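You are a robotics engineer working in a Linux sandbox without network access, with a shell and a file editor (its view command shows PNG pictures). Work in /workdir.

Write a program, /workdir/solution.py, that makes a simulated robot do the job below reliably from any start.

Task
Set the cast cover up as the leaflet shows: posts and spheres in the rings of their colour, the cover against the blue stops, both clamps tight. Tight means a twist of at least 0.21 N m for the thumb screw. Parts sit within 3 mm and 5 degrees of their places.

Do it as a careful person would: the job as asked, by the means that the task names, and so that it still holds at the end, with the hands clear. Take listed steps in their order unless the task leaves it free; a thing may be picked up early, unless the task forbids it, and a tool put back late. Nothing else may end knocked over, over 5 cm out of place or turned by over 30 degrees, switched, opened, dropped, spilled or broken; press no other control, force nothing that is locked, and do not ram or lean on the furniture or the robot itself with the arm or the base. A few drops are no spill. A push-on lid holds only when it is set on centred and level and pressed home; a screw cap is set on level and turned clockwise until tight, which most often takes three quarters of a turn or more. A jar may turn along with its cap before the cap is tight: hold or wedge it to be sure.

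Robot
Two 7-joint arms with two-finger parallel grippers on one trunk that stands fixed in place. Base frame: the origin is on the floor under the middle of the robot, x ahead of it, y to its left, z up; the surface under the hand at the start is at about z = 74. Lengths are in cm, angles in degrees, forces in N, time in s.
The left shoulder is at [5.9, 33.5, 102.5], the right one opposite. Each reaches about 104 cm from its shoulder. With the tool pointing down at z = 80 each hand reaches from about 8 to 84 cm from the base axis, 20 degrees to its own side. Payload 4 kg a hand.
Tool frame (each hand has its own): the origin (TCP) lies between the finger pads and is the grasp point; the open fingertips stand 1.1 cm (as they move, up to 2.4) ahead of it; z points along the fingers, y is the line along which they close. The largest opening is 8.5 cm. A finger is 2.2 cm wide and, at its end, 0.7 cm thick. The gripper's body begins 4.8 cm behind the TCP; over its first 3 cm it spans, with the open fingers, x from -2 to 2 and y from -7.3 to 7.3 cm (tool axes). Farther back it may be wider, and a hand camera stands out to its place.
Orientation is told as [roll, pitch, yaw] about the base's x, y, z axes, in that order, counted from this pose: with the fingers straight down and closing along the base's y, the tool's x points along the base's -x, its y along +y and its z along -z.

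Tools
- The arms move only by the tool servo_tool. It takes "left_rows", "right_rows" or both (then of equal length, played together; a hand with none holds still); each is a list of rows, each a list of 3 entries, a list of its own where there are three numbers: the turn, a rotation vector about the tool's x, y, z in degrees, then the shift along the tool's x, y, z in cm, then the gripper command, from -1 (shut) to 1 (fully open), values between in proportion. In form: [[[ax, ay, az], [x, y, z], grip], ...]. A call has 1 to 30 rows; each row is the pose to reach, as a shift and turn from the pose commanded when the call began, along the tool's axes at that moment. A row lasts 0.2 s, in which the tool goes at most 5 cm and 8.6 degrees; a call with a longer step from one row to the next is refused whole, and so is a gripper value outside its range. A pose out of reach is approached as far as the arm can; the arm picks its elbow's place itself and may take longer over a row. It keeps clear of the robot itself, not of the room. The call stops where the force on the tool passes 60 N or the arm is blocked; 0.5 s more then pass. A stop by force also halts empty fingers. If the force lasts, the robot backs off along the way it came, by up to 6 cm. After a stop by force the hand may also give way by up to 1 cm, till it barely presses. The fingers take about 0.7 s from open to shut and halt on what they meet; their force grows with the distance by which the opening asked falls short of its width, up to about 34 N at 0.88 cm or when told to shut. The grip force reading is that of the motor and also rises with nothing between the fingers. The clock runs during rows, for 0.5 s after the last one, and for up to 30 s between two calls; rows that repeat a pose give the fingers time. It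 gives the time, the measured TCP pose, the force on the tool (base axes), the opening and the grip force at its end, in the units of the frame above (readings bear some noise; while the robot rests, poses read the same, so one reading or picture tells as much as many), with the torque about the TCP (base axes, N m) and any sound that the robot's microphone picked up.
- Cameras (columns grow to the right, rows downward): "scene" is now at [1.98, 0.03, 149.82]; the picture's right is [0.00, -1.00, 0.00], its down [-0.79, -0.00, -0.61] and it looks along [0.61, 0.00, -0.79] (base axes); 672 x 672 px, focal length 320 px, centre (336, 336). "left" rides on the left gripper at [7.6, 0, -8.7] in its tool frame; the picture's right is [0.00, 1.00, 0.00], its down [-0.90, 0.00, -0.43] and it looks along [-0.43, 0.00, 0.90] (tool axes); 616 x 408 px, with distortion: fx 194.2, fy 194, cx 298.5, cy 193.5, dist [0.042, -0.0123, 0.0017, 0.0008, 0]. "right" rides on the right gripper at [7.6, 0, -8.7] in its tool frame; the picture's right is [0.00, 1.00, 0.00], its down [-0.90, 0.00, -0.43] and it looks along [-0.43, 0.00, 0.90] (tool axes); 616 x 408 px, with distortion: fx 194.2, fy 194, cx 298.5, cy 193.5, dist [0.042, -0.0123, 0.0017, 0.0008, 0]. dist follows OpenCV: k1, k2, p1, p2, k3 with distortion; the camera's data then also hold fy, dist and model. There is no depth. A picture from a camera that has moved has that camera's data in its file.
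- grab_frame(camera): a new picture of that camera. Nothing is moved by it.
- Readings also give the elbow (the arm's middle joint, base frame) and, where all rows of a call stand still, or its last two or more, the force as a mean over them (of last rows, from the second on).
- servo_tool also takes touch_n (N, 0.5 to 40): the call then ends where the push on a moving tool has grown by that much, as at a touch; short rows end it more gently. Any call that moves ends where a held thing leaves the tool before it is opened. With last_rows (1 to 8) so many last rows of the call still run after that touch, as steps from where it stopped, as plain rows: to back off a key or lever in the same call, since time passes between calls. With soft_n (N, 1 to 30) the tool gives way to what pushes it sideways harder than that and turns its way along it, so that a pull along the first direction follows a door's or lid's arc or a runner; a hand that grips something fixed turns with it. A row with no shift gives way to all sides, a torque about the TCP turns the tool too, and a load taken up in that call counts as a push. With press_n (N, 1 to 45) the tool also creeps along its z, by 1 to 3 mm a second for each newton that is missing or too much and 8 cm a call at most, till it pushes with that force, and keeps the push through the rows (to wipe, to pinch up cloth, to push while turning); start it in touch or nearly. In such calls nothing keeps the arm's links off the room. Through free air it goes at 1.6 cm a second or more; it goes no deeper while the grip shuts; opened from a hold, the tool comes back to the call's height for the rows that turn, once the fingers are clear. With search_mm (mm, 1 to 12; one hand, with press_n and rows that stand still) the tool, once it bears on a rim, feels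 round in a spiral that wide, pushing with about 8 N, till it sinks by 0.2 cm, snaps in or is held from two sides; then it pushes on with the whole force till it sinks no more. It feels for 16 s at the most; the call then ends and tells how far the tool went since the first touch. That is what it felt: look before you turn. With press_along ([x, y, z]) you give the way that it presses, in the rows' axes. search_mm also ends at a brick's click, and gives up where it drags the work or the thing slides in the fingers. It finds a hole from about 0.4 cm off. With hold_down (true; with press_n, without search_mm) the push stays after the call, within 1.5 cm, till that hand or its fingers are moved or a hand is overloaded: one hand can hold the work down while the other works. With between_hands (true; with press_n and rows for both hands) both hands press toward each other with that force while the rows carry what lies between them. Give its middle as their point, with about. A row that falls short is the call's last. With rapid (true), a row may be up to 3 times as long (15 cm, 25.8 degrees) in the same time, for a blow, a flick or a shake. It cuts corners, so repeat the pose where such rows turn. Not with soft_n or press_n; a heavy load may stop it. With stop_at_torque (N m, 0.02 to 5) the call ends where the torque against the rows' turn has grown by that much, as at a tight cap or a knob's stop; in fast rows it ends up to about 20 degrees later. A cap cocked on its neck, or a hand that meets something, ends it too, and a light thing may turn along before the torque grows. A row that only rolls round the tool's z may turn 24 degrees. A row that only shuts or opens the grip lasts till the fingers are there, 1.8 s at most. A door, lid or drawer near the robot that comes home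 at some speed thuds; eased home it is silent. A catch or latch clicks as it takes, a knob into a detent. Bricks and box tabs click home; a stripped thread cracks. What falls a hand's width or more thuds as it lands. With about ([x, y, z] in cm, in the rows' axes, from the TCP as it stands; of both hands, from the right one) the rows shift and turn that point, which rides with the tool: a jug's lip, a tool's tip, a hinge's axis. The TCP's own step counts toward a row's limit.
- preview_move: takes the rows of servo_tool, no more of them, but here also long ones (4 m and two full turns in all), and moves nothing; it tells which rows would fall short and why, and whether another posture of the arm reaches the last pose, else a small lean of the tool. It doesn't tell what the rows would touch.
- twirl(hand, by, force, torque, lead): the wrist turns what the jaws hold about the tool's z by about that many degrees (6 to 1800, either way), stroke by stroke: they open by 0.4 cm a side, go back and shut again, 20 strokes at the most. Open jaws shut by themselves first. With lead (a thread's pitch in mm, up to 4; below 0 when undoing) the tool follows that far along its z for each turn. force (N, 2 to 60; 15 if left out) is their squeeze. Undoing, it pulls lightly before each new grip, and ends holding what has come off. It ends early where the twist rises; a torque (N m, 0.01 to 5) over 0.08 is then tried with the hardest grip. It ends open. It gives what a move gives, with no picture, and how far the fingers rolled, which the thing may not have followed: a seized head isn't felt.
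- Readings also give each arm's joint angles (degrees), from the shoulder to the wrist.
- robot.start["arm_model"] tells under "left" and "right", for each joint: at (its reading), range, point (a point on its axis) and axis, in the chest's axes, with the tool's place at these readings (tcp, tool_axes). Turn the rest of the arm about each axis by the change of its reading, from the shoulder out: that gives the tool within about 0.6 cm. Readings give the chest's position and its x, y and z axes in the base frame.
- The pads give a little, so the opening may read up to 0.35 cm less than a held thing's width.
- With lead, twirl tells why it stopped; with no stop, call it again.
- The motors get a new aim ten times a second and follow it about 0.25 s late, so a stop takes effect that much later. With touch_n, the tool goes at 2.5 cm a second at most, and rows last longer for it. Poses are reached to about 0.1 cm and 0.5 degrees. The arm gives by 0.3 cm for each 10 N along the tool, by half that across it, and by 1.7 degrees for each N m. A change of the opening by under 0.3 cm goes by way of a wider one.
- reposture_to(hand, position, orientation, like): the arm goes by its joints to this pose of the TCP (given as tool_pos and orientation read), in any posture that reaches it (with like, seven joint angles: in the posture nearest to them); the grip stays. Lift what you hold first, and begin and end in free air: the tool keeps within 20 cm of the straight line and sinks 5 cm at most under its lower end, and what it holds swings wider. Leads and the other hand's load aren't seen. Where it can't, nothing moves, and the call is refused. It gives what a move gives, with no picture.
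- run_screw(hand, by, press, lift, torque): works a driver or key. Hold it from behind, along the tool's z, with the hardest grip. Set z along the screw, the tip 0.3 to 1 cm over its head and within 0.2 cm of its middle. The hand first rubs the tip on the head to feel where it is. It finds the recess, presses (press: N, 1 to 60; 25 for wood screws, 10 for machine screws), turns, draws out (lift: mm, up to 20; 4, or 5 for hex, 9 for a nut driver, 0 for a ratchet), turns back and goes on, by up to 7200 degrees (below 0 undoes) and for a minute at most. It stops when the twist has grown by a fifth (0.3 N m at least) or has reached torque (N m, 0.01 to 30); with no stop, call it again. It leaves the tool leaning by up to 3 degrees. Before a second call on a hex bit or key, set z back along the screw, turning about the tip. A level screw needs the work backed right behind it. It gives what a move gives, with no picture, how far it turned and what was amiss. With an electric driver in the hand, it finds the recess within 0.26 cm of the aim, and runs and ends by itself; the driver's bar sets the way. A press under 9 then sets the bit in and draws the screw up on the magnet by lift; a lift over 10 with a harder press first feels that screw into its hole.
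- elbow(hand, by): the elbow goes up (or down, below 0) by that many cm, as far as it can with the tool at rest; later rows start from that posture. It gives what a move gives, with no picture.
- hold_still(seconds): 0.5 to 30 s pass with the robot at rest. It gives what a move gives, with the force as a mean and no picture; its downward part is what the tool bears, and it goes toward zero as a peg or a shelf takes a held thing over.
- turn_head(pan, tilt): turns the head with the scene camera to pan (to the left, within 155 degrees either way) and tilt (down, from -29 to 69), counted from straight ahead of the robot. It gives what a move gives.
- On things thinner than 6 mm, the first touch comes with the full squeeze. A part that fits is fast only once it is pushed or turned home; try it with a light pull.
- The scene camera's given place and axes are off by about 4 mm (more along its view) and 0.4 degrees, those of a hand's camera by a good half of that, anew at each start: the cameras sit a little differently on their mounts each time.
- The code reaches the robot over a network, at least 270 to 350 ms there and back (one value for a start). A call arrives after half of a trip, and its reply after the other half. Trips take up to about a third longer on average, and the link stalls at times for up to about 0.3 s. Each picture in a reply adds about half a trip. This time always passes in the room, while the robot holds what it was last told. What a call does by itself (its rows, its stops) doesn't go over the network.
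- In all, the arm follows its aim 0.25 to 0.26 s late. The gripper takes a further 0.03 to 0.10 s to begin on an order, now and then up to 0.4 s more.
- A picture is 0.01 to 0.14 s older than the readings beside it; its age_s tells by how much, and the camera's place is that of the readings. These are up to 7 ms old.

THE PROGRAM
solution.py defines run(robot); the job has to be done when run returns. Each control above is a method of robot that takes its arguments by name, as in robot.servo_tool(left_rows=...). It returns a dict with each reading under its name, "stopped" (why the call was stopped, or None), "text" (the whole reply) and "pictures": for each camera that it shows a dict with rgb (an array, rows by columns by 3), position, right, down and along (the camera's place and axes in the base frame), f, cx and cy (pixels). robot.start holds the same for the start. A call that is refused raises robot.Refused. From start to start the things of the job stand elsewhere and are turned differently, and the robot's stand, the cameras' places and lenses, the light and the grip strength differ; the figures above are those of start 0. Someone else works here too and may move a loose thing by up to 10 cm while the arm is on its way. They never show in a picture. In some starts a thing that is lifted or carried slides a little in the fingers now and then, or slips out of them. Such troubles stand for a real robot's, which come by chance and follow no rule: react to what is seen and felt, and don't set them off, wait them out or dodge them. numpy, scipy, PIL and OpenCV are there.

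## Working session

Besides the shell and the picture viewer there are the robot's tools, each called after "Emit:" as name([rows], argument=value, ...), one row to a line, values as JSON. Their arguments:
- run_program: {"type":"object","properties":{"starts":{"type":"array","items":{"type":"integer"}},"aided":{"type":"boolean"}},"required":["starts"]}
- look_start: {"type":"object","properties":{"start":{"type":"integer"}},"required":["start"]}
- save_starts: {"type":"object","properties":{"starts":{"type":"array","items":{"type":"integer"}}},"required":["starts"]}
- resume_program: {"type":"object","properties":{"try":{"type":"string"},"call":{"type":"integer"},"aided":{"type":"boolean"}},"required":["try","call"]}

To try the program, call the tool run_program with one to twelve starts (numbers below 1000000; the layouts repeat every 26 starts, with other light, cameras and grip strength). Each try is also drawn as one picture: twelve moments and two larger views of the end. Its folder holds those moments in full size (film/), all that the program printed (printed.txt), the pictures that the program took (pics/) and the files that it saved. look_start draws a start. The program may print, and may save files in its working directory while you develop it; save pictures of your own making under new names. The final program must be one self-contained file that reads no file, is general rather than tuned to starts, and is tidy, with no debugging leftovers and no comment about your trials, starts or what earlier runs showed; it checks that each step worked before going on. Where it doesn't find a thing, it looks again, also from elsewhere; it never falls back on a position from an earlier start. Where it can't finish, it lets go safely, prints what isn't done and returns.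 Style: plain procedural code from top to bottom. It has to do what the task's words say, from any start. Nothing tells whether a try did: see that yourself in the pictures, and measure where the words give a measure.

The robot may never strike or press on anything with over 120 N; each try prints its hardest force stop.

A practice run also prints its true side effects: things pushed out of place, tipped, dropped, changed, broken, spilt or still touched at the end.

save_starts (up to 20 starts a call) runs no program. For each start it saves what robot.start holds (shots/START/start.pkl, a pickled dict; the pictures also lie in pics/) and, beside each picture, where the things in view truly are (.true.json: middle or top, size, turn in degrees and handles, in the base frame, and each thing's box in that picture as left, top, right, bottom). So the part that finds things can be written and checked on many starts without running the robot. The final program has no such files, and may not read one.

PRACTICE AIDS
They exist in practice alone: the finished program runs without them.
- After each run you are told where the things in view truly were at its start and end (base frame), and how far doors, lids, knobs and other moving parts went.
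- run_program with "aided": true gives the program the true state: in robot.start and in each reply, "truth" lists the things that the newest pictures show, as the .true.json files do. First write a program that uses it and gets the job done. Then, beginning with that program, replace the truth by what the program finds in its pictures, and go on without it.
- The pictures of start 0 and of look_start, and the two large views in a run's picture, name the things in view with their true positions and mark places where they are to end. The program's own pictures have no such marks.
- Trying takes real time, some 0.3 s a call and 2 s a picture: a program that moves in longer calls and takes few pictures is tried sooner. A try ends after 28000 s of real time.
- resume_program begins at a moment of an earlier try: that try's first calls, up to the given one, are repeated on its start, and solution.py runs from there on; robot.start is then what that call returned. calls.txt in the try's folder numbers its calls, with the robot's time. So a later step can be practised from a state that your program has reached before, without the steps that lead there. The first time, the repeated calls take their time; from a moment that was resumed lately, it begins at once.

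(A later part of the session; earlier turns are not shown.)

```bash
cd /workdir; L=runs/012_start3/log.txt; p(){ awk -v a=$1 -v b=$2 '$1>=a && $1<=b' $L | cut -c1-420; echo; }; p 1 8; p 28 56; p 455 467; p 570 580;  p 626 648; p 678 690
```

```text
  1    1.6     . servo l 1  [ 45.21   8.43 105.87] w8.53 F [1 0 0] Tz0.00 J [ 15  24 -27  77  11  82 139]  
  2    5.8     . repos l 0  [39.97 29.99 99.96] w8.53 F [0 0 0] Tz-0.02 J [-33  12 -45 106   9  66  75]  
  3    6.9     . servo r 1  [ 48.72 -38.04 106.46] w8.55 F [ 0  1 -1] Tz-0.02 J [  33   23   59   85  -19   84 -154]  
  4   19.4     . repos r 0  [ 40.01 -30.01 100.02] w8.55 F [ 0  1 -1] Tz-0.01 J [-33  12 -45 106   9  66  75]  
  5   21.6     . servo l 6  [51.96 18.29 88.54] w8.53 F [0 0 0] Tz0.03 J [-34  46 -50 100  -2  43  88]  
  5   21.6     . servo r 6  [ 52.08 -36.12  88.43] w8.55 F [0 0 0] Tz-0.02 J [-50  49 -45  90  -2  60 106]  
  8   26.4     . servo l 14  [37.7   2.53 91.38] w8.53 F [ 1  0 -1] Tz0.00 J [ 39  26  -7  99   4  55 -37]  
  8   26.4     . servo r 14  [ 37.6  -38.8   91.49] w8.55 F [ 0 -1  0] Tz0.00 J [-21  13 -13 120   4  48   6]  

 29   48.0     . servo l 5  [47.57  5.37 91.42] w8.53 F [0 0 1] Tz0.00 J [ 33  33   0  87   0  60 -24]  
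 29   48.0     . servo r 5  [ 42.39 -55.95  91.21] w8.55 F [1 0 1] Tz0.00 J [-44  26 -17 100   9  55  24]  
 31   48.0   found leaflet [26.46 -2.25 -1.6 ] t0 m0.85 s0.41
 31   48.0   found post rack [-6.38 29.15 -1.6 ] t0 m0.86 s0.58
 31   48.0   found sphere rack [ -4.01 -28.54  -1.6 ] t0 m0.94 s0.64
 31   48.0   found strap rest [ 13.97 -31.2   -1.6 ] t0 m0.88 s0.52
 31   48.0   found cover [14.15 27.83 -1.6 ] t0 m0.91 s0.51
 31   48.0   found strap [ 3.95 -9.3   0.01] t0 m0.81 s0.62
 31   48.0   found pillar [-13.43   9.71  -0.6 ] t90 m0.86 s0.53
 31   48.0   found strap [ 23.5  -31.28  -1.45] t8 m0.77 s0.57
 31   48.0   found pillar [ 20.62 -14.88  -0.3 ] t0 m0.83 s0.52
 31   48.0   found post [ 3.82 30.44 -0.6 ] t81 m0.94 s0.67
 31   48.0   found post [-1.17 23.95  0.4 ] t0 m0.79 s0.49
 31   48.0   found post [-9.45 44.19 -0.3 ] t0 m0.75 s0.46
 31   48.0   found standoff [14.6  12.94 -0.6 ] t90 m0.90 s0.56
 31   48.0   found standoff [-15.29  -4.61  -0.3 ] t0 m0.85 s0.55
 31   48.0   found standoff [-13.19  13.97  -0.3 ] t0 m0.83 s0.53
 31   48.0   found sphere [  4.37 -39.84  -0.3 ] t0 m0.78 s0.51
 31   48.0   found sphere [ -9.34 -46.53  -0.3 ] t0 m0.69 s0.49
 31   48.0   found sphere [-16.24 -34.46  -0.3 ] t0 m0.50 s0.42
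 31   48.0   found sphere [ -1.41 -28.54   0.4 ] t0 m0.30 s0.35
 31   48.0   found screw [-13.78 -25.92  -0.26] t82 m0.60 s0.44
 31   48.0   found screw [ -8.03 -16.69  -0.26] t82 m0.49 s0.26
 31   48.0   found button [-16.9   23.75  -0.75] t0 m0.76 s0.38
 31   48.0   found button [-7.58 18.52 -0.75] t0 m0.67 s0.36
 31   48.0   found button [-18.45   2.31  -0.75] t0 m0.45 s0.27
 31   48.0 FIND 117s missing {}
 31   48.0 PLAN strap [ 3.95 -9.3   0.01] t0 left to [ 6.98 45.99 -1.59] cost 4.3 lean -20 -20 gap 0.90 0.4s
 32   83.8     . servo l 19  [-1.28 -3.8  11.37] w3.82 F [-1  0  1] Tz-0.04 J [ 44  53 -24  64  42  68  82]  
 34   85.8     . servo l 2  [  1.29 -10.34  11.34] w3.82 F [ 1  0 -1] Tz-0.06 J [ 50  63 -23  40  41  79  90]  
 35   85.8   revise strap [ 4.02 -9.22  0.01] t0 moved [0.07 0.08 0.  ]  ERR [ 0.09  0.1  -0.  ] true tilt 0 0.3s
 36   87.8     . servo l 1  [  1.36 -10.41  11.32] w3.82 F [0 0 0] Tz0.01 J [ 50  63 -23  40  41  79  90]  
 37   89.5     . servo l 4  [ 2.93 -9.6   6.64] w3.82 F [1 0 0] Tz-0.03 J [ 48  66 -22  42  42  74  89]  
 38   92.1     . servo l 9 {'touch_n': 6} [ 4.2  -9.22  2.82] w3.82 F [1 1 0] Tz0.00 J [ 47  69 -21  42  42  70  89]  
 39   93.5     . servo l 1  [ 4.2  -9.22  2.9 ] w2.01 F [0 0 0] Tz-0.03 J [ 47  69 -22  43  42  70  89]  
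 40   95.7     . servo l 6 {'touch_n': 22} [ 4.21 -9.18  5.34] w2.01 F [ 0  0 -1] Tz-0.01 J [ 47  68 -22  42  42  72  90]  
 40   95.7   pick ok lean -20 gap 0.90
 41  100.0     . servo l 21  [4.79 2.86 7.22] w2.01 F [0 0 0] Tz0.03 J [ 14  76 -83  72  90  88 175]  left hand out of reach, approached as far as the arm can: row 14 (row 14: joint 7 at its end (1 is at the shoulder); short by 1.1 cm and 10.0 degrees)
 42  101.8     . servo l 10  [4.85 4.54 7.43] w2.01 F [ 0  0 -2] Tz0.00 J [ 10  78 -88  75  93  90 175]  left hand out of reach, approached as far as the arm can: row 1 (row 1: joint 7 at its end (1 is at the shoulder); short by 2.5 cm and 2.0 degrees)
 43  103.0     . servo l 11  [4.93 5.66 7.56] w2.01 F [ 0  0 -1] Tz0.02 J [  8  79 -90  76  94  92 176]  left hand out of reach, approached as far as the arm can: row 1 (row 1: joint 7 at its end (1 is at the shoulder); short by 3.1 cm and 2.0 degrees)
 44  104.8     . servo l 10  [5.06 6.64 7.64] w2.01 F [-1 -1 -1] Tz0.01 J [  7  80 -91  78  94  92 176]  left hand out of reach, approached as far as the arm can: row 1 (row 1: joint 7 at its end (1 is at the shoulder); short by 3.5 cm and 2.0 degrees)
 45  105.8     . servo l 10  [5.1  7.4  7.68] w2.01 F [ 0  0 -1] Tz0.03 J [  5  80 -92  79  94  91 176]  left hand out of reach, approached as far as the arm can: row 1 (row 1: joint 7 at its end (1 is at the shoulder); short by 3.6 cm and 2.0 degrees)
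 45  105.8   GO FAILED left [ 6.98 45.8  11.4 ] [38.6 24.4] [ 56.  61. -85.]
 45  105.8   PUT ASIDE
 46  107.2     . servo l 21  [5.11 7.41 7.67] w2.01 F [ 0  1 -1] Tz0.01 J [  5  80 -92  79  94  91 175]  left hand out of reach, approached as far as the arm can: row 1 (row 1: joint 7 at its end (1 is at the shoulder); short by 0.8 cm and 8.0 degrees)
 47  108.4     . servo l 9  [ 5.25 11.7   8.37] w2.01 F [ 0 -1 -1] Tz0.03 J [  0  80 -94  84  94  93 175]  left hand out of reach, approached as far as the arm can: row 2 (row 2: joint 7 at its end (1 is at the shoulder); short by 3.9 cm and 0.0 degrees)
 48  109.5     . servo l 9  [ 5.31 13.14  8.63] w2.01 F [0 1 0] Tz-0.02 J [ -2  79 -94  86  93  92 175]  left hand out of reach, approached as far as the arm can: row 1 (row 1: joint 7 at its end (1 is at the shoulder); short by 2.6 cm and 0.0 degrees)
 49  110.5     . servo l 8  [ 5.4  14.33  8.73] w2.01 F [-1  0  0] Tz0.02 J [ -4  80 -95  87  94  93 176]  left hand out of reach, approached as far as the arm can: row 1 (row 1: joint 7 at its end (1 is at the shoulder); short by 3.2 cm and 0.0 degrees)
 50  111.6     . servo l 8  [ 5.46 15.6   8.91] w2.01 F [1 0 0] Tz-0.02 J [ -6  80 -96  89  94  94 175]  left hand out of reach, approached as far as the arm can: row 1 (row 1: joint 7 at its end (1 is at the shoulder); short by 3.0 cm and 1.0 degrees)
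 50  111.6   GO FAILED left [ 6.09 43.74 13.63] [28.5  1.6] [  48.   43. -129.]
 51  112.8     . servo l 21  [ 5.48 15.62  8.92] w2.01 F [0 1 0] Tz0.04 J [ -6  80 -96  89  94  94 175]  left hand out of reach, approached as far as the arm can: row 1 (row 1: joint 7 at its end (1 is at the shoulder); short by 0.9 cm and 8.0 degrees)
 52  114.0     . servo l 10  [ 4.6  20.92  9.49] w2.01 F [ 0  1 -1] Tz-0.03 J [-14  76 -94  95  90  90 176]  left hand out of reach, approached as far as the arm can: row 2 (row 2: joint 7 at its end (1 is at the shoulder); short by 3.0 cm and 1.0 degrees)
 53  115.1     . servo l 9  [ 4.42 21.96  9.54] w2.01 F [ 0  0 -1] Tz-0.03 J [-15  78 -96  97  91  92 175]  left hand out of reach, approached as far as the arm can: row 1 (row 1: joint 7 at its end (1 is at the shoulder); short by 3.4 cm and 0.0 degrees)
 54  116.2     . servo l 9  [ 4.27 23.29  9.61] w2.01 F [ 1  0 -2] Tz0.00 J [-16  77 -96  98  90  91 175]  left hand out of reach, approached as far as the arm can: row 1 (row 1: joint 7 at its end (1 is at the shoulder); short by 3.1 cm and 1.0 degrees)
 55  117.2     . servo l 9  [ 4.11 24.53  9.69] w2.01 F [-1  0 -1] Tz0.00 J [-18  77 -96  99  90  91 176]  left hand out of reach, approached as far as the arm can: row 1 (row 1: joint 7 at its end (1 is at the shoulder); short by 3.0 cm and 1.0 degrees)
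 55  117.2   GO FAILED left [-1.55 56.44 13.59] [32.6  1.6] [  43.   38. -111.]
 56  118.4     . servo l 21  [ 4.12 24.53  9.72] w2.01 F [ 0 -1 -1] Tz0.02 J [-18  77 -96  99  90  91 176]  left hand out of reach, approached as far as the arm can: row 1 (row 1: joint 7 at its end (1 is at the shoulder); short by 1.0 cm and 8.0 degrees)

455  855.8     . servo l 9 {'touch_n': 6} [-2.32 43.89  1.23] w3.82 F [ 0 -1 -1] Tz0.00 J [  59  103  110  127  -97   89 -163]  
456  857.2     . servo l 1  [-2.32 43.9   1.22] w1.96 F [1 0 1] Tz-0.02 J [  59  103  110  127  -97   89 -163]  
457  859.2     . servo l 6 {'touch_n': 22} [-2.28 43.9   3.76] w1.96 F [ 0  0 -1] Tz0.00 J [  59  100  113  126  -93   90 -161]  
457  859.2   pick ok lean -27 gap 0.90
458  861.2     . servo l 22  [-2.15 42.78  4.42] w1.96 F [1 0 0] Tz-0.01 J [  60   85  101  124  -88   75 -175]  left hand out of reach, approached as far as the arm can: row 3 (row 3: joint 7 at its end (1 is at the shoulder); short by 0.7 cm and 8.0 degrees)
459  862.3     . servo l 11  [-2.12 42.36  4.54] w1.96 F [1 0 0] Tz0.02 J [  60   87  104  124  -88   80 -175]  left hand out of reach, approached as far as the arm can: row 1 (row 1: joint 7 at its end (1 is at the shoulder); short by 2.4 cm and 6.0 degrees)
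460  863.4     . servo l 12  [-2.13 41.95  4.73] w1.96 F [ 0  1 -1] Tz-0.01 J [  59   86  104  123  -87   80 -176]  left hand out of reach, approached as far as the arm can: row 1 (row 1: joint 7 at its end (1 is at the shoulder); short by 2.4 cm and 6.0 degrees)
461  864.6     . servo l 11  [-2.08 41.41  4.89] w1.96 F [0 0 0] Tz0.02 J [  58   90  108  122  -88   88 -176]  left hand out of reach, approached as far as the arm can: row 1 (row 1: joint 7 at its end (1 is at the shoulder); short by 2.5 cm and 7.0 degrees)
462  865.7     . servo l 11  [-2.16 40.97  4.99] w1.96 F [ 0 -1  0] Tz-0.01 J [  57   90  110  122  -88   91 -175]  left hand out of reach, approached as far as the arm can: row 1 (row 1: joint 7 at its end (1 is at the shoulder); short by 2.5 cm and 6.0 degrees)
462  865.7   GO FAILED left [ 0.91 13.57 14.16] [29.1 77.1] [ 61.  78. 122.]
462  865.7   PUT ASIDE
463  866.9     . servo l 21  [-2.15 40.94  5.  ] w1.96 F [0 0 0] Tz-0.01 J [  57   90  110  122  -88   91 -175]  left hand out of reach, approached as far as the arm can: row 1 (row 1: joint 7 at its end (1 is at the shoulder); short by 0.3 cm and 8.0 degrees)
464  868.4     . servo l 2  [-2.04 43.09 12.24] w1.96 F [ 1 -2  0] Tz0.02 J [  54   82  116  118  -79   93 -172]  
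465  873.2     . servo l 20 {'touch_n': 5} [-2.24 43.15  2.3 ] w1.96 F [-1  1 -1] Tz0.00 J [  55   92  106  124  -92   89 -172]  
466  874.5     . servo l 1  [-2.24 43.16  2.31] w3.56 F [0 0 0] Tz0.04 J [  55   92  106  124  -92   89 -172]  
467  875.7     . servo l 2  [-4.47 41.56 10.94] w3.53 F [0 0 0] Tz0.01 J [  58   83  117  123  -79   92 -172]  
467  875.7 SEARCH

570 1054.1     . servo r 8 {'touch_n': 6} [-12.89 -27.25   1.45] w3.82 F [0 0 0] Tz-0.01 J [-46  50 -42 112  23  45 116]  
571 1055.6     . servo r 1  [-12.91 -27.25   1.43] w2.91 F [0 0 0] Tz0.00 J [-46  50 -42 112  23  45 116]  
572 1057.6     . servo r 6 {'touch_n': 22} [-12.9  -27.25   4.12] w2.91 F [ 1  0 -1] Tz0.00 J [-47  47 -44 112  21  48 117]  
572 1057.6   pick ok lean 22 gap 0.40
573 1062.0     . servo r 21  [ -9.96 -23.18   8.33] w2.91 F [-1  0 -1] Tz-0.01 J [ -46  111 -134  107   74  118  175]  right hand out of reach, approached as far as the arm can: row 16 (row 16: joint 6, 7 at its end (1 is at the shoulder); short by 1.0 cm and 7.0 degrees)
574 1063.1     . servo r 6  [ -9.8  -22.62   8.68] w2.91 F [1 0 0] Tz-0.01 J [ -45  112 -135  108   74  118  175]  right hand out of reach, approached as far as the arm can: row 1 (row 1: joint 6, 7 at its end (1 is at the shoulder); short by 2.5 cm and 7.0 degrees)
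575 1064.1     . servo r 7  [ -9.61 -22.17   8.96] w2.91 F [ 0 -1  0] Tz-0.02 J [ -44  111 -135  108   74  117  176]  right hand out of reach, approached as far as the arm can: row 1 (row 1: joint 6, 7 at its end (1 is at the shoulder); short by 2.5 cm and 7.0 degrees)
576 1065.2     . servo r 7  [ -9.37 -21.69   9.23] w2.91 F [0 0 0] Tz0.01 J [ -44  112 -137  108   75  117  175]  right hand out of reach, approached as far as the arm can: row 1 (row 1: joint 6, 7 at its end (1 is at the shoulder); short by 2.4 cm and 6.0 degrees)
577 1066.2     . servo r 7  [ -9.25 -21.39   9.39] w2.91 F [-1  0 -1] Tz0.01 J [ -43  112 -137  108   75  117  175]  right hand out of reach, approached as far as the arm can: row 1 (row 1: joint 6, 7 at its end (1 is at the shoulder); short by 2.5 cm and 7.0 degrees)
577 1066.2   GO FAILED right [-0.   -9.51 16.78] [16.8 43. ] [48. 57. 52.]
577 1066.2   PUT ASIDE
578 1067.5     . servo r 21  [ -9.34 -21.29   9.5 ] w2.91 F [0 0 0] Tz0.02 J [ -43  112 -137  108   75  117  176]  right hand out of reach, approached as far as the arm can: row 1 (row 1: joint 6, 7 at its end (1 is at the shoulder); short by 1.0 cm and 7.0 degrees)
579 1070.5     . servo r 11  [ 5.86 11.82 14.41] w2.94 F [-2  0  0] Tz0.00 J [   1   97 -133   69   95  102  175]  right hand out of reach, approached as far as the arm can: row 9 (row 9: joint 7 at its end (1 is at the shoulder); short by 2.7 cm and 0.0 degrees)
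580 1071.5     . servo r 4  [ 6.   12.13 14.4 ] w2.94 F [ 0 -1  0] Tz-0.02 J [   1   97 -133   68   95  102  176]  right hand out of reach, approached as far as the arm can: row 1 (row 1: joint 7 at its end (1 is at the shoulder); short by 3.4 cm and 0.0 degrees)

626 1162.0     . servo l 11  [ 0.28  9.21 17.34] w2.94 F [ 1 -2  0] Tz-0.05 J [-18  57 -56  84  -7  51  91]  
627 1166.0     . servo r 15  [ 4.68 -9.55  9.28] w8.52 F [1 0 1] Tz0.04 J [-36  75 -60  74   4  67 103]  
629 1166.0   grip 2 tip moved [ 0.02 -0.04 -0.14] turned [-0.7 -0.3  0. ] prior  fit 
630 1168.8     . servo l 2  [ 0.33  9.02 15.96] w2.94 F [ 0  0 -1] Tz-0.01 J [-17  58 -54  84  -7  49  91]  
631 1171.1     . servo l 9 {'touch_n': 8, 'soft_n': 2} [ 0.4   9.03 14.41] w2.94 F [0 0 0] Tz-0.03 J [-17  60 -54  85  -6  48  92] stopped in row 8 (left hand): the force on the tool changed by as much as was asked; the commanded pose now lies on the row's line, as far along as the tool got stopped in row 8 (left hand): the force on the tool changed by as much as was asked; the commanded pose now lies on the row's li
631 1171.1   FEEL
632 1179.9     . servo l 3 {'press_n': 8, 'search_mm': 5} [0.3  9.24 8.63] w2.94 F [1 0 0] Tz-0.03 J [-17  66 -53  86  -4  43  96] stopped in row 3 (left hand): it sank and bears again, or is held from two sides; the commanded pose is now the measured one the left tool went since the first touch: [-0.09, 0.19, -5.77] | stopped in row 3 (left hand): it sank and bears again, or is held from two sides; the commanded pos
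632 1179.9   push_in ok off [-0.1   0.24 -4.73]
633 1181.2     . servo l 4 {'touch_n': 8, 'soft_n': 3} [0.3  9.23 8.63] w2.94 F [-1  1  0] Tz0.01 J [-17  66 -53  86  -4  43  95] stopped in row 3 (left hand): the force on the tool changed by as much as was asked; the commanded pose now lies on the row's line, as far along as the tool got stopped in row 3 (left hand): the force on the tool changed by as much as was asked; the commanded pose now lies on the row's lin
634 1182.8     . servo l 2 {'touch_n': 8, 'soft_n': 2} [0.3  9.23 8.63] w2.94 F [ 0 -1  0] Tz-0.01 J [-17  66 -53  86  -4  43  95] stopped in row 2 (left hand): the force on the tool changed by as much as was asked; the commanded pose now lies on the row's line, as far along as the tool got stopped in row 2 (left hand): the force on the tool changed by as much as was asked; the commanded pose now lies on the row's li
634 1182.8   push_screw_in ok off [-0.05  0.11  0.37]
635 1184.2     . servo l 1  [0.3  9.23 8.63] w4.77 F [0 0 0] Tz-0.01 J [-17  66 -53  86  -4  43  95]  
636 1186.2     . servo l 2  [ 2.13 15.74 14.42] w4.77 F [1 0 0] Tz0.00 J [-24  61 -55  83  -5  55  96]  
638 1186.2   revise screw [-0.03  8.05  6.1 ] t1 moved [-0.02  0.01  0.11] placed  0.2s
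638 1186.2 TIGHTEN screw [-0.03  8.05  6.1 ] t1
639 1191.2     . servo l 9  [-0.01  8.23 18.38] w4.77 F [0 0 0] Tz-0.02 J [ 28  42 -17  67  12  73  16]  
640 1192.6     . servo l 3  [-0.17  8.05 13.61] w4.77 F [0 0 1] Tz-0.01 J [ 28  44 -16  72  12  66  14]  
641 1193.9     . servo l 2  [ 0.08  8.11 13.52] w4.77 F [0 0 0] Tz-0.04 J [ 28  44 -16  71  12  66  16]  
642 1195.1     . servo l 2  [-0.04  8.03 13.56] w4.77 F [0 0 0] Tz-0.02 J [ 28  44 -16  72  12  66  15]  
643 1197.8     . servo l 9 {'touch_n': 6} [0.02 8.03 9.49] w4.77 F [ 0 -1  0] Tz0.00 J [ 28  47 -16  74  13  61  15]  
644 1258.9     . twirl l 0 {'by': 1800, 'lead': 1.25, 'torque': 0.3} [-0.04  7.97  9.19] w4.44 F [-1  0 -2] Tz0.00 J [ 13  56 -50  74  44  69 164]  fingers rolled: 890.0 | strokes: 6
645 1318.6     . twirl l 0 {'by': 1800, 'lead': 1.25, 'torque': 0.3} [-0.03  7.97  9.06] w4.40 F [0 0 0] Tz0.04 J [ 13  56 -50  74  44  69 164]  fingers rolled: 720.0 | strokes: 5
646 1382.6     . twirl l 0 {'by': 1800, 'lead': 1.25, 'torque': 0.3} [-0.08  7.96  8.91] w4.44 F [1 0 0] Tz0.02 J [35 46 -3 76  3 58 -7] the twist at the wrist rose to the torque asked for fingers rolled: 578.0 | strokes: 6 | stopped: the twist at the wrist rose to the torque asked for
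647 1383.6     . servo l 1  [-0.08  7.96  8.91] w4.83 F [0 0 0] Tz-0.03 J [35 46 -3 76  3 58 -7]  
648 1384.8     . servo l 2  [-0.15  7.97 18.03] w4.83 F [ 0  0 -1] Tz-0.02 J [35 40 -3 69  3 71 -7]  
648 1384.8 PLAN screw [ -8.03 -16.69  -0.26] t82 left to [-0.  -8.   5.6] cost 3.5 lean -26 60 gap 0.50 0.5s

678 1438.3     . servo l 2  [ 3.58 21.83  5.01] w4.85 F [0 0 1] Tz0.02 J [ 34  38   8 109  20  15 -47]  
679 1440.7     . servo l 8 {'touch_n': 6} [ 5.07 21.82  1.4 ] w4.85 F [-1  1  0] Tz0.02 J [ 33  44   9 107  20  11 -47]  
680 1442.3     . servo l 1  [ 5.11 21.83  1.39] w2.92 F [0 0 0] Tz0.00 J [ 33  44   9 107  20  11 -47]  
681 1444.3     . servo l 6 {'touch_n': 22} [ 5.15 21.86  4.07] w2.92 F [ 0  1 -1] Tz0.00 J [ 32  40   8 106  20  15 -46]  
681 1444.3   pick ok lean 22 gap 0.90
682 1449.6     . servo l 21  [ 3.03 12.61 18.17] w2.92 F [0 0 0] Tz0.02 J [  85   44   71  104  -47   34 -165]  
683 1451.6     . servo l 21  [ 2.77 10.98 18.56] w2.92 F [ 0  0 -1] Tz0.02 J [  89   78  111  104  -85   74 -176]  left hand out of reach, approached as far as the arm can: row 4 (row 4: joint 7 at its end (1 is at the shoulder); short by 0.1 cm and 3.0 degrees)
684 1452.7     . servo l 5  [ 2.66 10.59 18.44] w2.92 F [0 0 0] Tz0.01 J [  88   81  114  104  -87   77 -176]  left hand out of reach, approached as far as the arm can: row 1 (row 1: joint 7 at its end (1 is at the shoulder); short by 3.4 cm and 5.0 degrees)
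685 1453.7     . servo l 6  [ 2.6  10.41 18.39] w2.92 F [ 1  0 -1] Tz-0.03 J [  88   83  116  104  -88   79 -175]  left hand out of reach, approached as far as the arm can: row 1 (row 1: joint 7 at its end (1 is at the shoulder); short by 3.5 cm and 5.0 degrees)
686 1454.8     . servo l 6  [ 2.41 10.1  18.35] w2.92 F [1 0 0] Tz-0.01 J [  89   81  114  104  -87   76 -176]  left hand out of reach, approached as far as the arm can: row 1 (row 1: joint 7 at its end (1 is at the shoulder); short by 3.6 cm and 5.0 degrees)
687 1455.8     . servo l 6  [ 2.4   9.84 18.27] w2.92 F [ 0  0 -1] Tz-0.02 J [  89   84  116  104  -89   78 -175]  left hand out of reach, approached as far as the arm can: row 1 (row 1: joint 7 at its end (1 is at the shoulder); short by 3.3 cm and 5.0 degrees)
687 1455.8   GO FAILED left [-1.26 -8.   17.25] [18.2 27. ] [54. 76. 53.]
687 1455.8   PUT ASIDE
688 1457.1     . servo l 22  [ 2.39  9.83 18.27] w2.92 F [0 0 0] Tz-0.01 J [  89   84  116  104  -89   78 -175]  left hand out of reach, approached as far as the arm can: row 1 (row 1: joint 7 at its end (1 is at the shoulder); short by 0.4 cm and 7.0 degrees)
689 1458.8     . servo l 4  [ 9.17 22.44 17.13] w2.92 F [ 0  0 -1] Tz0.04 J [  73   80  111  110  -97   78 -154]  
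690 1463.6     . servo l 20 {'touch_n': 5} [ 9.16 22.85  7.18] w2.92 F [0 0 0] Tz0.03 J [  73   90  102  115 -110   74 -150]  
```

```bash
cd /workdir; grep -v '     \. ' runs/012_start16/log.txt | grep -v 'kept placed\|push_in ok\|pick ok\|found' | cut -c1-170
```

```text
 31   39.4 FIND 111s missing {}
 31   39.4 PLAN strap [ 1.93 -7.79  0.01] t0 left to [20.44  2.01 -1.59] cost 2.5 lean 0 0 gap 0.90 0.4s
 35   75.8   revise strap [ 1.94 -7.7   0.01] t0 moved [0.01 0.09 0.  ]  ERR [0.01 0.1  0.02] true tilt 0 0.3s
 43   91.5   grip 1 tip moved [-0.03 -0.18 -0.38] turned [-1.3  1.8 -0.5] prior ERR [-0.06  0.04  0.03] true tilt 0 fit ERR [-0.09 -0.1  -0.22] true tilt 0
 45   95.9   lay_down ok off [ 0.03 -0.09  0.05]
 48   98.5   revise strap [20.62  2.12 -1.59] t0 moved [0.19 0.1  0.  ]  ERR [ 0.09 -0.    0.02] true tilt 0 0.1s
 48   98.5 PLAN standoff [-7.83 41.79 -0.3 ] t0 left to [-4.  4.  0.] cost 0.3 lean 0 0 gap 0.90 0.7s
 52  104.8   revise standoff [-7.83 41.76 -0.3 ] t0 moved [-0.01 -0.03 -0.  ]  ERR [ 0.   -0.08  0.02] true tilt 0 0.2s
 52  104.8   revise button [-5.54 36.73  0.34] t9 kept  ERR [ 0.01 -0.08  0.05] true tilt 11 0.3s
 62  125.9   grip 2 tip moved [-0.08  0.01  0.05] turned [ 1.1 -0.8  0. ] prior ERR [0.02 0.01 0.03] true tilt 0 fit ERR [-0.03  0.06  0.08] true tilt 0
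 69  135.3 PLAN standoff [13.49 11.06 -0.3 ] t0 left to [4. 4. 0.] cost 0.2 lean 0 0 gap 0.90 0.6s
 73  142.6   revise standoff [13.42 11.09 -0.3 ] t0 moved [-0.07  0.03  0.  ]  ERR [-0.05 -0.05  0.02] true tilt 0 0.2s
 85  161.1   grip 2 tip moved [-0.02  0.05  0.04] turned [ 0.7 -0.9  0. ] prior ERR [ 0.02  0.01 -0.02] true tilt 1 fit ERR [0.02 0.09 0.02] true tilt 1
 93  172.0   revise standoff [3.95 4.07 2.52] t180 moved [-0.05  0.07  0.09]  ERR [-0.02  0.03  1.33] true tilt 0 0.1s
 93  172.0 PLAN standoff [-13.52   3.42  -0.3 ] t0 left to [-0. -4.  0.] cost 0.3 lean 0 0 gap 0.90 0.8s
 97  177.6   revise standoff [-13.49   3.52  -0.3 ] t0 moved [0.03 0.1  0.  ]  ERR [0.05 0.08 0.02] true tilt 0 0.1s
109  194.1   grip 2 tip moved [-0.08 -0.   -0.05] turned [ 0.8 -0.4  0. ] prior ERR [0.04 0.01 0.01] true tilt 1 fit ERR [-0.03  0.03 -0.04] true tilt 1
115  202.7   revise standoff [-0.06 -3.97  2.52] t180 moved [-0.06  0.03  0.09]  ERR [-0.03 -0.01  1.33] true tilt 0 0.2s
115  202.7 PLAN standoff [3.95 4.07 2.52] t180 right to [ 14.96 -41.07  -0.6 ] cost 6.2 lean 40 -50 gap 0.90 16.5s
120  227.8   revise standoff [4.02 3.98 2.52] t180 moved [ 0.07 -0.09  0.  ]  ERR [ 0.05 -0.06  1.33] true tilt 0 0.2s
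131  248.5   GO FAILED right [ 14.96 -41.39  11.08] [32.8 40.2] [62. 75. 62.]
131  248.5   PUT ASIDE
136  253.9   GO FAILED right [ 15.53 -41.84  11.58] [32.1  0.7] [ 67.  93. 109.]
141  259.9   GO FAILED right [  0.72 -46.67  11.59] [20.2  1.2] [ 56.  79. 101.]
146  265.4   GO FAILED right [-11.86 -62.43  11.6 ] [29.3  1.4] [56. 88. 87.]
154  276.9 SEARCH
185  316.6   revise standoff [-0.02 -4.    0.  ] t0 moved [ 0.05 -0.03 -0.09] placed ERR [ 0.02 -0.04  0.02] true tilt 0 7.4s
185  316.6 FIND 2s missing {}
185  316.6 PLAN standoff [  3.73 -20.41   0.91] t180 right to [ 14.96 -41.07  -0.6 ] cost 6.8 lean -30 60 gap 0.90 11.7s
189  345.1   revise standoff [  3.79 -20.42   0.91] t180 moved [ 0.06 -0.01 -0.  ]  ERR [ 0.02 -0.06  0.02] true tilt 180 0.2s
197  360.9   grip 1 tip moved [ 0.01  0.14 -0.47] turned [-2.5 -0.   0.3] prior ERR [-0.03 -0.02  0.08] true tilt 90 fit ERR [-0.    0.12 -0.31] true tilt 90
199  365.0   lay_down ok off [ 0.13 -0.13  0.08]
202  368.3   revise standoff [ 14.08 -40.92  -0.6 ] t90 moved [-0.91  0.15 -0.  ]  ERR [0.   0.05 0.01] true tilt 90 0.0s
202  368.3 PLAN standoff [ 14.08 -40.92  -0.6 ] t90 right to [4. 4. 0.] cost 3.3 lean -30 60 gap 0.90 0.2s
206  374.9   revise standoff [ 14.14 -41.07  -0.61] t90 moved [ 0.04 -0.15 -0.01]  ERR [ 0.06 -0.11  0.  ] true tilt 90 0.1s
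216  393.1   grip 2 tip moved [ 0.04 -0.04  0.15] turned [2.8 1.6 0. ] prior ERR [ 0.09 -0.01 -0.02] true tilt 2 fit ERR [0.07 0.03 0.13] true tilt 2
224  404.4 PLAN button [-8.19 18.23 -0.75] t0 left to [-4.   4.   2.5] cost 1.3 lean -10 -10 gap 0.90 1.0s
228  411.3   revise button [-8.26 18.26 -0.75] t0 moved [-0.06  0.04  0.  ]  ERR [-0.02  0.02  0.06] true tilt 0 0.2s
239  427.1   grip 2 tip moved [ 0.05  0.14 -0.  ] turned [ 0.7 -0.3  0. ] prior ERR [-0.05 -0.07 -0.03] true tilt 1 fit ERR [-0.    0.06 -0.03] true tilt 1
247  437.8   revise button [-4.09  4.13  2.47] t3 moved [-0.08  0.1  -0.04] placed ERR [-0.05  0.08  0.08] true tilt 0 0.3s
247  437.8 PLAN button [ 0.91 39.15 -0.75] t0 left to [4.  4.  2.5] cost 0.9 lean 0 0 gap 0.90 0.6s
251  445.8   revise button [ 0.85 39.1  -0.75] t0 moved [-0.07 -0.06 -0.  ]  ERR [-0.02 -0.04  0.06] true tilt 0 0.3s
251  445.8   revise cover [12.3  31.73 -1.6 ] t0 kept  ERR [ 0.04 -0.01  0.07] true tilt 0 0.3s
251  445.8   revise post [-0.84 33.71  0.4 ] t0 moved [-0.03  0.02  0.  ]  ERR [-0.01 -0.03  0.04] true tilt 0 0.3s
261  462.4   grip 2 tip moved [ 0.08  0.11 -0.09] turned [-0.6  0.7  0. ] prior ERR [-0.06 -0.03  0.02] true tilt 1 fit ERR [ 0.04  0.09 -0.07] true tilt 1
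269  473.0 PLAN button [-5.54 36.73  0.34] t9 left to [-0.  -4.   2.5] cost 1.1 lean 9 0 gap 0.90 0.3s
273  480.6   revise button [-5.54 36.69  0.2 ] t15 moved [-0.04  0.02 -0.15]  ERR [-0.01 -0.09 -0.09] true tilt 11 0.3s
273  480.6   revise post [-0.84 33.71  0.4 ] t0 kept  ERR [-0.01 -0.03  0.04] true tilt 0 0.1s
283  496.8   grip 2 tip moved [0.12 0.2  0.07] turned [ 3.7 -2.1 -0. ] prior ERR [-0.1  -0.02 -0.11] true tilt 7 fit ERR [-0.01  0.11 -0.05] true tilt 7
291  507.6   revise button [-0.08 -3.84  2.46] t5 moved [-0.08  0.12 -0.04] placed ERR [-0.04  0.1   0.07] true tilt 0 0.3s
291  507.6 PLAN post [-0.84 33.71  0.4 ] t0 left to [-4.  8.  0.] cost 0.0 lean 0 0 gap 0.90 0.6s
295  514.2   revise post [-0.83 33.69  0.4 ] t0 moved [ 0.01 -0.02  0.  ]  ERR [ 0.   -0.05  0.04] true tilt 0 0.1s
295  514.2   revise post [-0.82 28.51  0.4 ] t0 kept  ERR [ 0.02 -0.03  0.04] true tilt 0 0.1s
304  527.9   grip 2 tip moved [0.04 0.15 0.12] turned [ 1.4 -1.2  0. ] prior ERR [-0.01 -0.02 -0.07] true tilt 1 fit ERR [-0.04  0.06  0.04] true tilt 1
312  538.8   revise post [-4.14  7.68 -0.04] t6 moved [-0.11 -0.17 -0.05]  ERR [-0.07 -0.19 -0.02] true tilt 0 0.1s
312  538.8 PLAN post [-0.82 28.51  0.4 ] t0 left to [8. 4. 0.] cost 0.0 lean 0 0 gap 0.90 0.5s
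316  544.3   revise post [-0.82 28.52  0.4 ] t0 moved [-0.    0.01  0.  ]  ERR [ 0.01 -0.02  0.04] true tilt 0 0.1s
327  560.0   grip 2 tip moved [0.01 0.12 0.01] turned [ 1.  -0.8  0.1] prior ERR [ 0.01 -0.01  0.03] true tilt 0 fit ERR [-0.03  0.05  0.03] true tilt 0
331  567.5   FEEL
336  573.5   revise post [ 7.81  3.66 -0.03] t6 moved [-0.13 -0.18 -0.04]  ERR [-0.09 -0.2  -0.  ] true tilt 0 0.1s
336  573.5 PLAN post [-4.14  7.68 -0.04] t6 left to [-4.  8.  0.] cost 0.1 lean 6 0 gap 0.90 1.1s
340  579.6   revise post [-3.98  7.65 -0.08] t6 moved [ 0.09 -0.02 -0.03]  ERR [ 0.02 -0.21 -0.05] true tilt 0 0.1s
350  593.5   grip 2 tip moved [0.29 0.44 0.21] turned [ 4.9 -4.2  0. ] prior ERR [-0.09 -0.16 -0.17] true tilt 5 fit ERR [-0.03  0.01  0.02] true tilt 5
358  604.1   revise post [-4.08  7.69 -0.11] t6 moved [-0.06 -0.16 -0.12]  ERR [-0.02 -0.18 -0.09] true tilt 0 0.2s
358  604.1 PLAN post [-4.08  7.69 -0.11] t6 left to [-4.  8.  0.] cost 0.1 lean -4 -10 gap 0.90 1.6s
362  610.9   revise post [-3.97  7.63 -0.08] t7 moved [ 0.04 -0.02  0.03]  ERR [ 0.02 -0.2  -0.05] true tilt 0 0.2s
374  627.9   grip 2 tip moved [0.35 0.5  0.21] turned [ 5.7 -5.2  0. ] prior ERR [-0.1  -0.13 -0.16] true tilt 6 fit ERR [-0.03  0.06  0.02] true tilt 6
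382  638.6 PLAN post [ 7.81  3.66 -0.03] t6 left to [8. 4. 0.] cost 0.0 lean -6 0 gap 0.90 2.1s
387  649.8   revise post [8.02 4.   0.  ] t0 moved [0.15 0.18 0.04] placed ERR [ 0.05 -0.04  0.04] true tilt 0 0.4s
387  649.8 PLAN post [ 5.31 17.7  -0.61] t90 left to [ 8. -4.  0.] cost 3.2 lean 30 -60 gap 0.50 1.0s
391  658.4   revise post [ 5.26 17.72 -0.61] t90 moved [-0.05  0.02  0.  ]  ERR [-0.08  0.01  0.  ] true tilt 90 0.1s
391  658.4   revise cover [12.16 31.81 -1.6 ] t0 moved [-0.15  0.08  0.  ]  ERR [-0.11  0.07  0.07] true tilt 0 0.1s
402  681.3   grip 2 tip moved [0.14 0.08 0.03] turned [ 0.1 -2.1  0.1] prior ERR [-0.01 -0.    0.05] true tilt 1 fit ERR [0.01 0.07 0.07] true tilt 1
409  691.4   revise post [ 7.99 -3.96  0.  ] t0 moved [-0.01  0.04  0.  ] placed ERR [0.02 0.   0.04] true tilt 0 0.2s
409  691.4 PLAN cover [12.16 31.81 -1.6 ] t0 left to [0.8  0.2  3.75] cost 0.2 lean 0 0 gap 0.90 0.2s
413  698.4   revise cover [12.25 31.79 -1.6 ] t0 moved [ 0.1  -0.02 -0.  ]  ERR [-0.01  0.05  0.07] true tilt 0 0.3s
424  715.1   grip 2 tip moved [-0.06  0.09  0.05] turned [0.2 0.3 0.2] prior ERR [0.03 0.02 0.05] true tilt 0 fit ERR [-0.03  0.11  0.1 ] true tilt 0
430  725.7   slide_to_stops ok off [-0.03  0.   -0.01]
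434  728.2   revise cover [0.81 0.17 3.75] t0 moved [ 0.01 -0.04  0.  ] placed ERR [0.05 0.03 0.12] true tilt 0 0.3s
434  728.2 PLAN pillar [14.71 -8.67 -0.3 ] t0 right to [ -0. -12.   0.] cost 0.1 lean 10 10 gap 0.90 0.5s
439  739.5   revise pillar [14.67 -8.67 -0.3 ] t0 moved [-0.04 -0.   -0.  ]  ERR [ 0.01 -0.01 -0.04] true tilt 0 0.2s
439  739.5   revise strap [ 13.66 -15.13  -1.04] t32 kept  ERR [ 0.07 -0.05 -0.04] true tilt 30 0.3s
439  739.5   revise strap [20.62  2.12 -1.59] t0 kept  ERR [ 0.09 -0.    0.02] true tilt 0 0.3s
449  757.6   grip 2 tip moved [ 0.09 -0.02  0.09] turned [-0.   1.3 -0. ] prior ERR [-0.   -0.03 -0.01] true tilt 1 fit ERR [ 0.03 -0.05  0.08] true tilt 1
456  767.1 PLAN pillar [-11.74 -11.03  -0.3 ] t0 right to [ 0. 12.  0.] cost 0.1 lean 10 10 gap 0.90 0.4s
460  775.7   revise pillar [-11.7  -11.02  -0.3 ] t0 moved [0.05 0.01 0.  ]  ERR [ 0.04 -0.06 -0.04] true tilt 0 0.3s
471  796.8   grip 2 tip moved [0.11 0.08 0.04] turned [-1.3  1.   0.1] prior ERR [-0.04 -0.09  0.03] true tilt 0 fit ERR [ 0.03 -0.07  0.07] true tilt 0
474  803.1   FEEL
479  809.1 PLAN strap [20.62  2.12 -1.59] t0 left to [ 0.  12.   4.4] cost 1.4 lean 0 0 gap 0.90 0.2s
484  820.0   revise strap [20.52  2.19 -1.59] t0 moved [-0.09  0.07 -0.  ]  ERR [0.   0.06 0.02] true tilt 0 0.2s
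494  837.6   grip 2 tip moved [-0.03  0.12  0.03] turned [ 0.9 -0.2 -0.3] prior ERR [-0.03 -0.01  0.05] true tilt 1 fit ERR [-0.08  0.1   0.02] true tilt 1
502  848.2   revise strap [-0.   11.86  4.4 ] t0 moved [ 0.02 -0.14  0.  ] placed ERR [-0.03  0.02  0.01] true tilt 0 0.7s
502  848.2 PLAN strap [ 13.66 -15.13  -1.04] t32 left to [15.49 -7.49 -1.59] cost 5.3 lean 40 20 gap 0.50 0.8s
507  859.1   revise strap [ 13.61 -15.1   -1.12] t29 moved [-0.07  0.04 -0.01]  ERR [ 0.01  0.01 -0.02] true tilt 30 0.4s
517  875.6   grip 1 tip moved [-0.07  0.04  0.21] turned [1.4 1.2 0. ] prior ERR [ 0.03 -0.07 -0.  ] true tilt 2 fit ERR [-0.03 -0.04  0.09] true tilt 2
519  879.6   lay_down ok off [ 0.17 -0.06  0.1 ]
522  882.1   revise strap [15.7  -7.51 -1.59] t0 moved [ 0.22 -0.02  0.  ]  ERR [ 0.02 -0.02  0.02] true tilt 0 0.1s
522  882.1 PLAN strap [15.7  -7.51 -1.59] t0 right to [ -0.  -12.    4.4] cost 1.3 lean 0 0 gap 0.90 0.1s
528  892.9   revise strap [15.7  -7.52 -1.59] t0 moved [-0.   -0.01 -0.  ]  ERR [ 0.01 -0.04  0.02] true tilt 0 0.3s
538  912.4   grip 2 tip moved [ 0.02 -0.08 -0.06] turned [ 0.5 -0.1 -0.1] prior ERR [-0.01 -0.03 -0.01] true tilt 0 fit ERR [ 0.02 -0.12 -0.05] true tilt 0
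545  922.2   revise strap [ -0.01 -11.82   4.4 ] t0 moved [-0.    0.18  0.  ] placed ERR [ 0.04 -0.06  0.01] true tilt 0 0.2s
545  922.2 PLAN screw [ 24.93 -38.    -0.25] t82 right to [-0.  -8.   5.6] cost 1.7 lean 26 -60 gap 0.90 0.2s
549  928.8   revise screw [ 24.94 -37.95  -0.25] t82 moved [0.01 0.06 0.  ]   0.1s
559  945.8   grip 2 tip moved [ 0.07  0.09 -0.15] turned [-0.8 -0.8  0. ] prior  fit 
564  956.9   push_screw_in ok off [-0.05  0.11  0.57]
568  959.4 TIGHTEN screw [-0.   -8.    6.17] t0
578 1151.1 PLAN screw [-17.59 -21.12  -0.26] t82 right to [0.  8.  5.6] cost 1.5 lean -42 40 gap 0.90 0.3s
583 1160.0   GO FAILED right [-19.67 -10.22   7.88] [15.3 36.3] [ 43.  79. -11.]
589 1166.0   GO FAILED right [-24.18 -15.58   7.88] [15.6 29.1] [37. 75. -1.]
590 1166.0   revise screw [-17.6  -21.42  -0.67] t84 moved [ 0.01 -0.29 -0.36]   0.2s
595 1172.2   GO FAILED right [-24.33 -15.87   7.6 ] [13.5 27. ] [37. 76.  0.]
595 1172.2   pick FAILED lean -44 gap 0.90
595 1172.2 PLAN screw [-17.6  -21.42  -0.67] t84 right to [0.  8.  5.6] cost 3.6 lean -44 40 gap 0.90 0.3s
600 1177.7   GO FAILED right [-28.78 -21.28   7.6 ] [14.4 21. ] [32. 71. 10.]
606 1183.7   GO FAILED right [-24.33 -15.87   7.6 ] [ 8.6 20.3] [37. 76.  0.]
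607 1183.7   revise screw [-17.55 -21.12  -0.25] t82 moved [0.02 0.28 0.37]   0.2s
612 1190.0   GO FAILED right [-24.1  -15.52   7.89] [ 7.9 18.6] [38. 75. -2.]
612 1190.0   pick FAILED lean -42 gap 0.90
612 1190.0 PLAN screw [-17.55 -21.12  -0.25] t82 right to [0.  8.  5.6] cost 3.3 lean 26 -60 gap 0.90 0.3s
617 1199.2   revise screw [-17.64 -21.14  -0.26] t82 moved [-0.08 -0.01 -0.01]  ERR [-0.06 -0.09  0.05] true tilt 81 0.2s
628 1220.0   GO FAILED right [-1.76  8.   17.15] [21.7 34. ] [ 49.  80. -45.]
628 1220.0   PUT ASIDE
633 1233.4 SEARCH
664 1280.6 FIND 5s missing {}
664 1280.6 PLAN screw [ 15.08 -41.38  -0.25] t82 right to [ 12.53 -41.96  -0.25] cost 2.9 lean -24 -19 gap 0.90 0.6s
671 1306.4   revise screw [ 15.04 -41.31  -0.25] t82 moved [-0.04  0.06 -0.  ]  ERR [-0.03 -0.    0.06] true tilt 81 0.1s
671 1306.4   revise sphere [  2.86 -36.09  -0.81] t83 moved [-0.02  0.08 -0.  ]  ERR [ 0.05 -0.05  0.02] true tilt 84 0.1s
683 1331.0   grip 1 tip moved [-0.54 -0.1  -0.28] turned [-0.  -1.7 -0.4] prior  fit 
685 1335.9   lay_down ok off [-0.09 -0.04 -0.01]
688 1338.5   revise screw [ 12.62 -41.97  -0.93] t88 moved [ 0.11  0.01 -0.52]   0.1s
688 1338.5 PLAN screw [ 12.62 -41.97  -0.93] t88 right to [0.  8.  5.6] cost 4.8 lean 28 -60 gap 0.90 0.2s
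692 1343.8   revise screw [ 13.13 -41.97  -0.25] t82 moved [ 0.5  -0.    0.53]  ERR [-0.   -0.09  0.06] true tilt 81 0.1s
692 1343.8   revise sphere [  2.86 -36.09  -0.81] t83 kept  ERR [ 0.05 -0.05  0.02] true tilt 84 0.1s
704 1371.6   GO FAILED right [-1.52  7.12 17.43] [ 13.4 104.9] [ 37.  60. -41.]
704 1371.6   PUT ASIDE
709 1377.2   GO FAILED right [ 7.22 18.9  12.11] [20.9  0. ] [58. 56. 26.]
713 1386.5 SEARCH
744 1432.7 FIND 8s missing {}
744 1432.7 PLAN screw [20.49  3.36 -0.25] t82 left to [0.  8.  5.6] cost 3.0 lean -26 60 gap 0.90 0.4s
748 1449.8   revise screw [20.42  3.33 -0.26] t82 moved [-0.06 -0.04 -0.01]  ERR [-0.04 -0.09  0.05] true tilt 81 0.1s
760 1471.2   grip 2 tip moved [ 0.04  0.07 -0.36] turned [ 0.3 -0.7 -0. ] prior ERR [-0.03  0.01  0.06] true tilt 0 fit ERR [-0.05  0.05 -0.3 ] true tilt 0
762 1476.2   FEEL
765 1487.3   push_screw_in ok off [-0.1   0.06  0.34]
769 1490.2   revise screw [-0.04  8.07  6.07] t2 moved [-0.02  0.03  0.11] placed ERR [ 0.03 -0.02 -0.16] true tilt 0 0.2s
769 1490.2 TIGHTEN screw [-0.04  8.07  6.07] t2
778 1686.5 PLAN sphere [ -6.13 -16.36  -0.3 ] t0 right to [ -8. -12.   0.] cost 0.0 lean 0 0 gap 0.90 0.4s
783 1694.0   revise sphere [ -6.17 -16.42  -0.3 ] t0 moved [-0.04 -0.06  0.  ]  ERR [-0.03 -0.17  0.02] true tilt 0 0.3s
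792 1710.4   grip 2 tip moved [ 0.04 -0.05  0.09] turned [-0.3  0.2  0. ] prior ERR [-0.12 -0.02  0.02] true tilt 0 fit ERR [-0.07 -0.05  0.11] true tilt 0
798 1718.9 PLAN sphere [  2.86 -36.09  -0.81] t83 right to [  8. -12.   0.] cost 2.0 lean -33 50 gap 0.90 0.3s
802 1726.6   revise sphere [  2.83 -36.12  -0.81] t83 moved [-0.02 -0.04  0.  ]  ERR [ 0.03 -0.08  0.02] true tilt 84 0.1s
813 1746.6   grip 2 tip moved [-0.11  0.05  0.04] turned [-0.3  1.   0. ] prior ERR [ 0.01 -0.04 -0.02] true tilt 1 fit ERR [-0.04  0.04  0.02] true tilt 1
820 1756.3 PLAN sphere [-11.44 -35.4   -0.3 ] t0 right to [-8. 12.  0.] cost 0.1 lean -10 -10 gap 0.90 0.4s
824 1763.6   revise sphere [-11.48 -35.41  -0.3 ] t0 moved [-0.03 -0.01 -0.  ]  ERR [-0.04 -0.06  0.02] true tilt 0 0.2s
837 1786.4   grip 2 tip moved [-0.05 -0.06  0.11] turned [-0.9  0.2  0. ] prior ERR [0.02 0.01 0.02] true tilt 2 fit ERR [-0.03 -0.    0.13] true tilt 2
844 1796.0 PLAN sphere [  2.32 -28.62  -0.3 ] t0 right to [ 8. 12.  0.] cost 0.2 lean 20 20 gap 0.90 0.3s
848 1804.0   revise sphere [  2.34 -28.6   -0.3 ] t0 moved [0.03 0.01 0.  ]  ERR [ 0.08 -0.05  0.02] true tilt 0 0.2s
861 1824.3   grip 2 tip moved [-0.05  0.01  0.03] turned [ 0.3  0.8 -0. ] prior ERR [ 0.04 -0.04 -0.01] true tilt 2 fit ERR [ 0.04 -0.05  0.02] true tilt 2
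871 1845.0 END real 1997 s None
```

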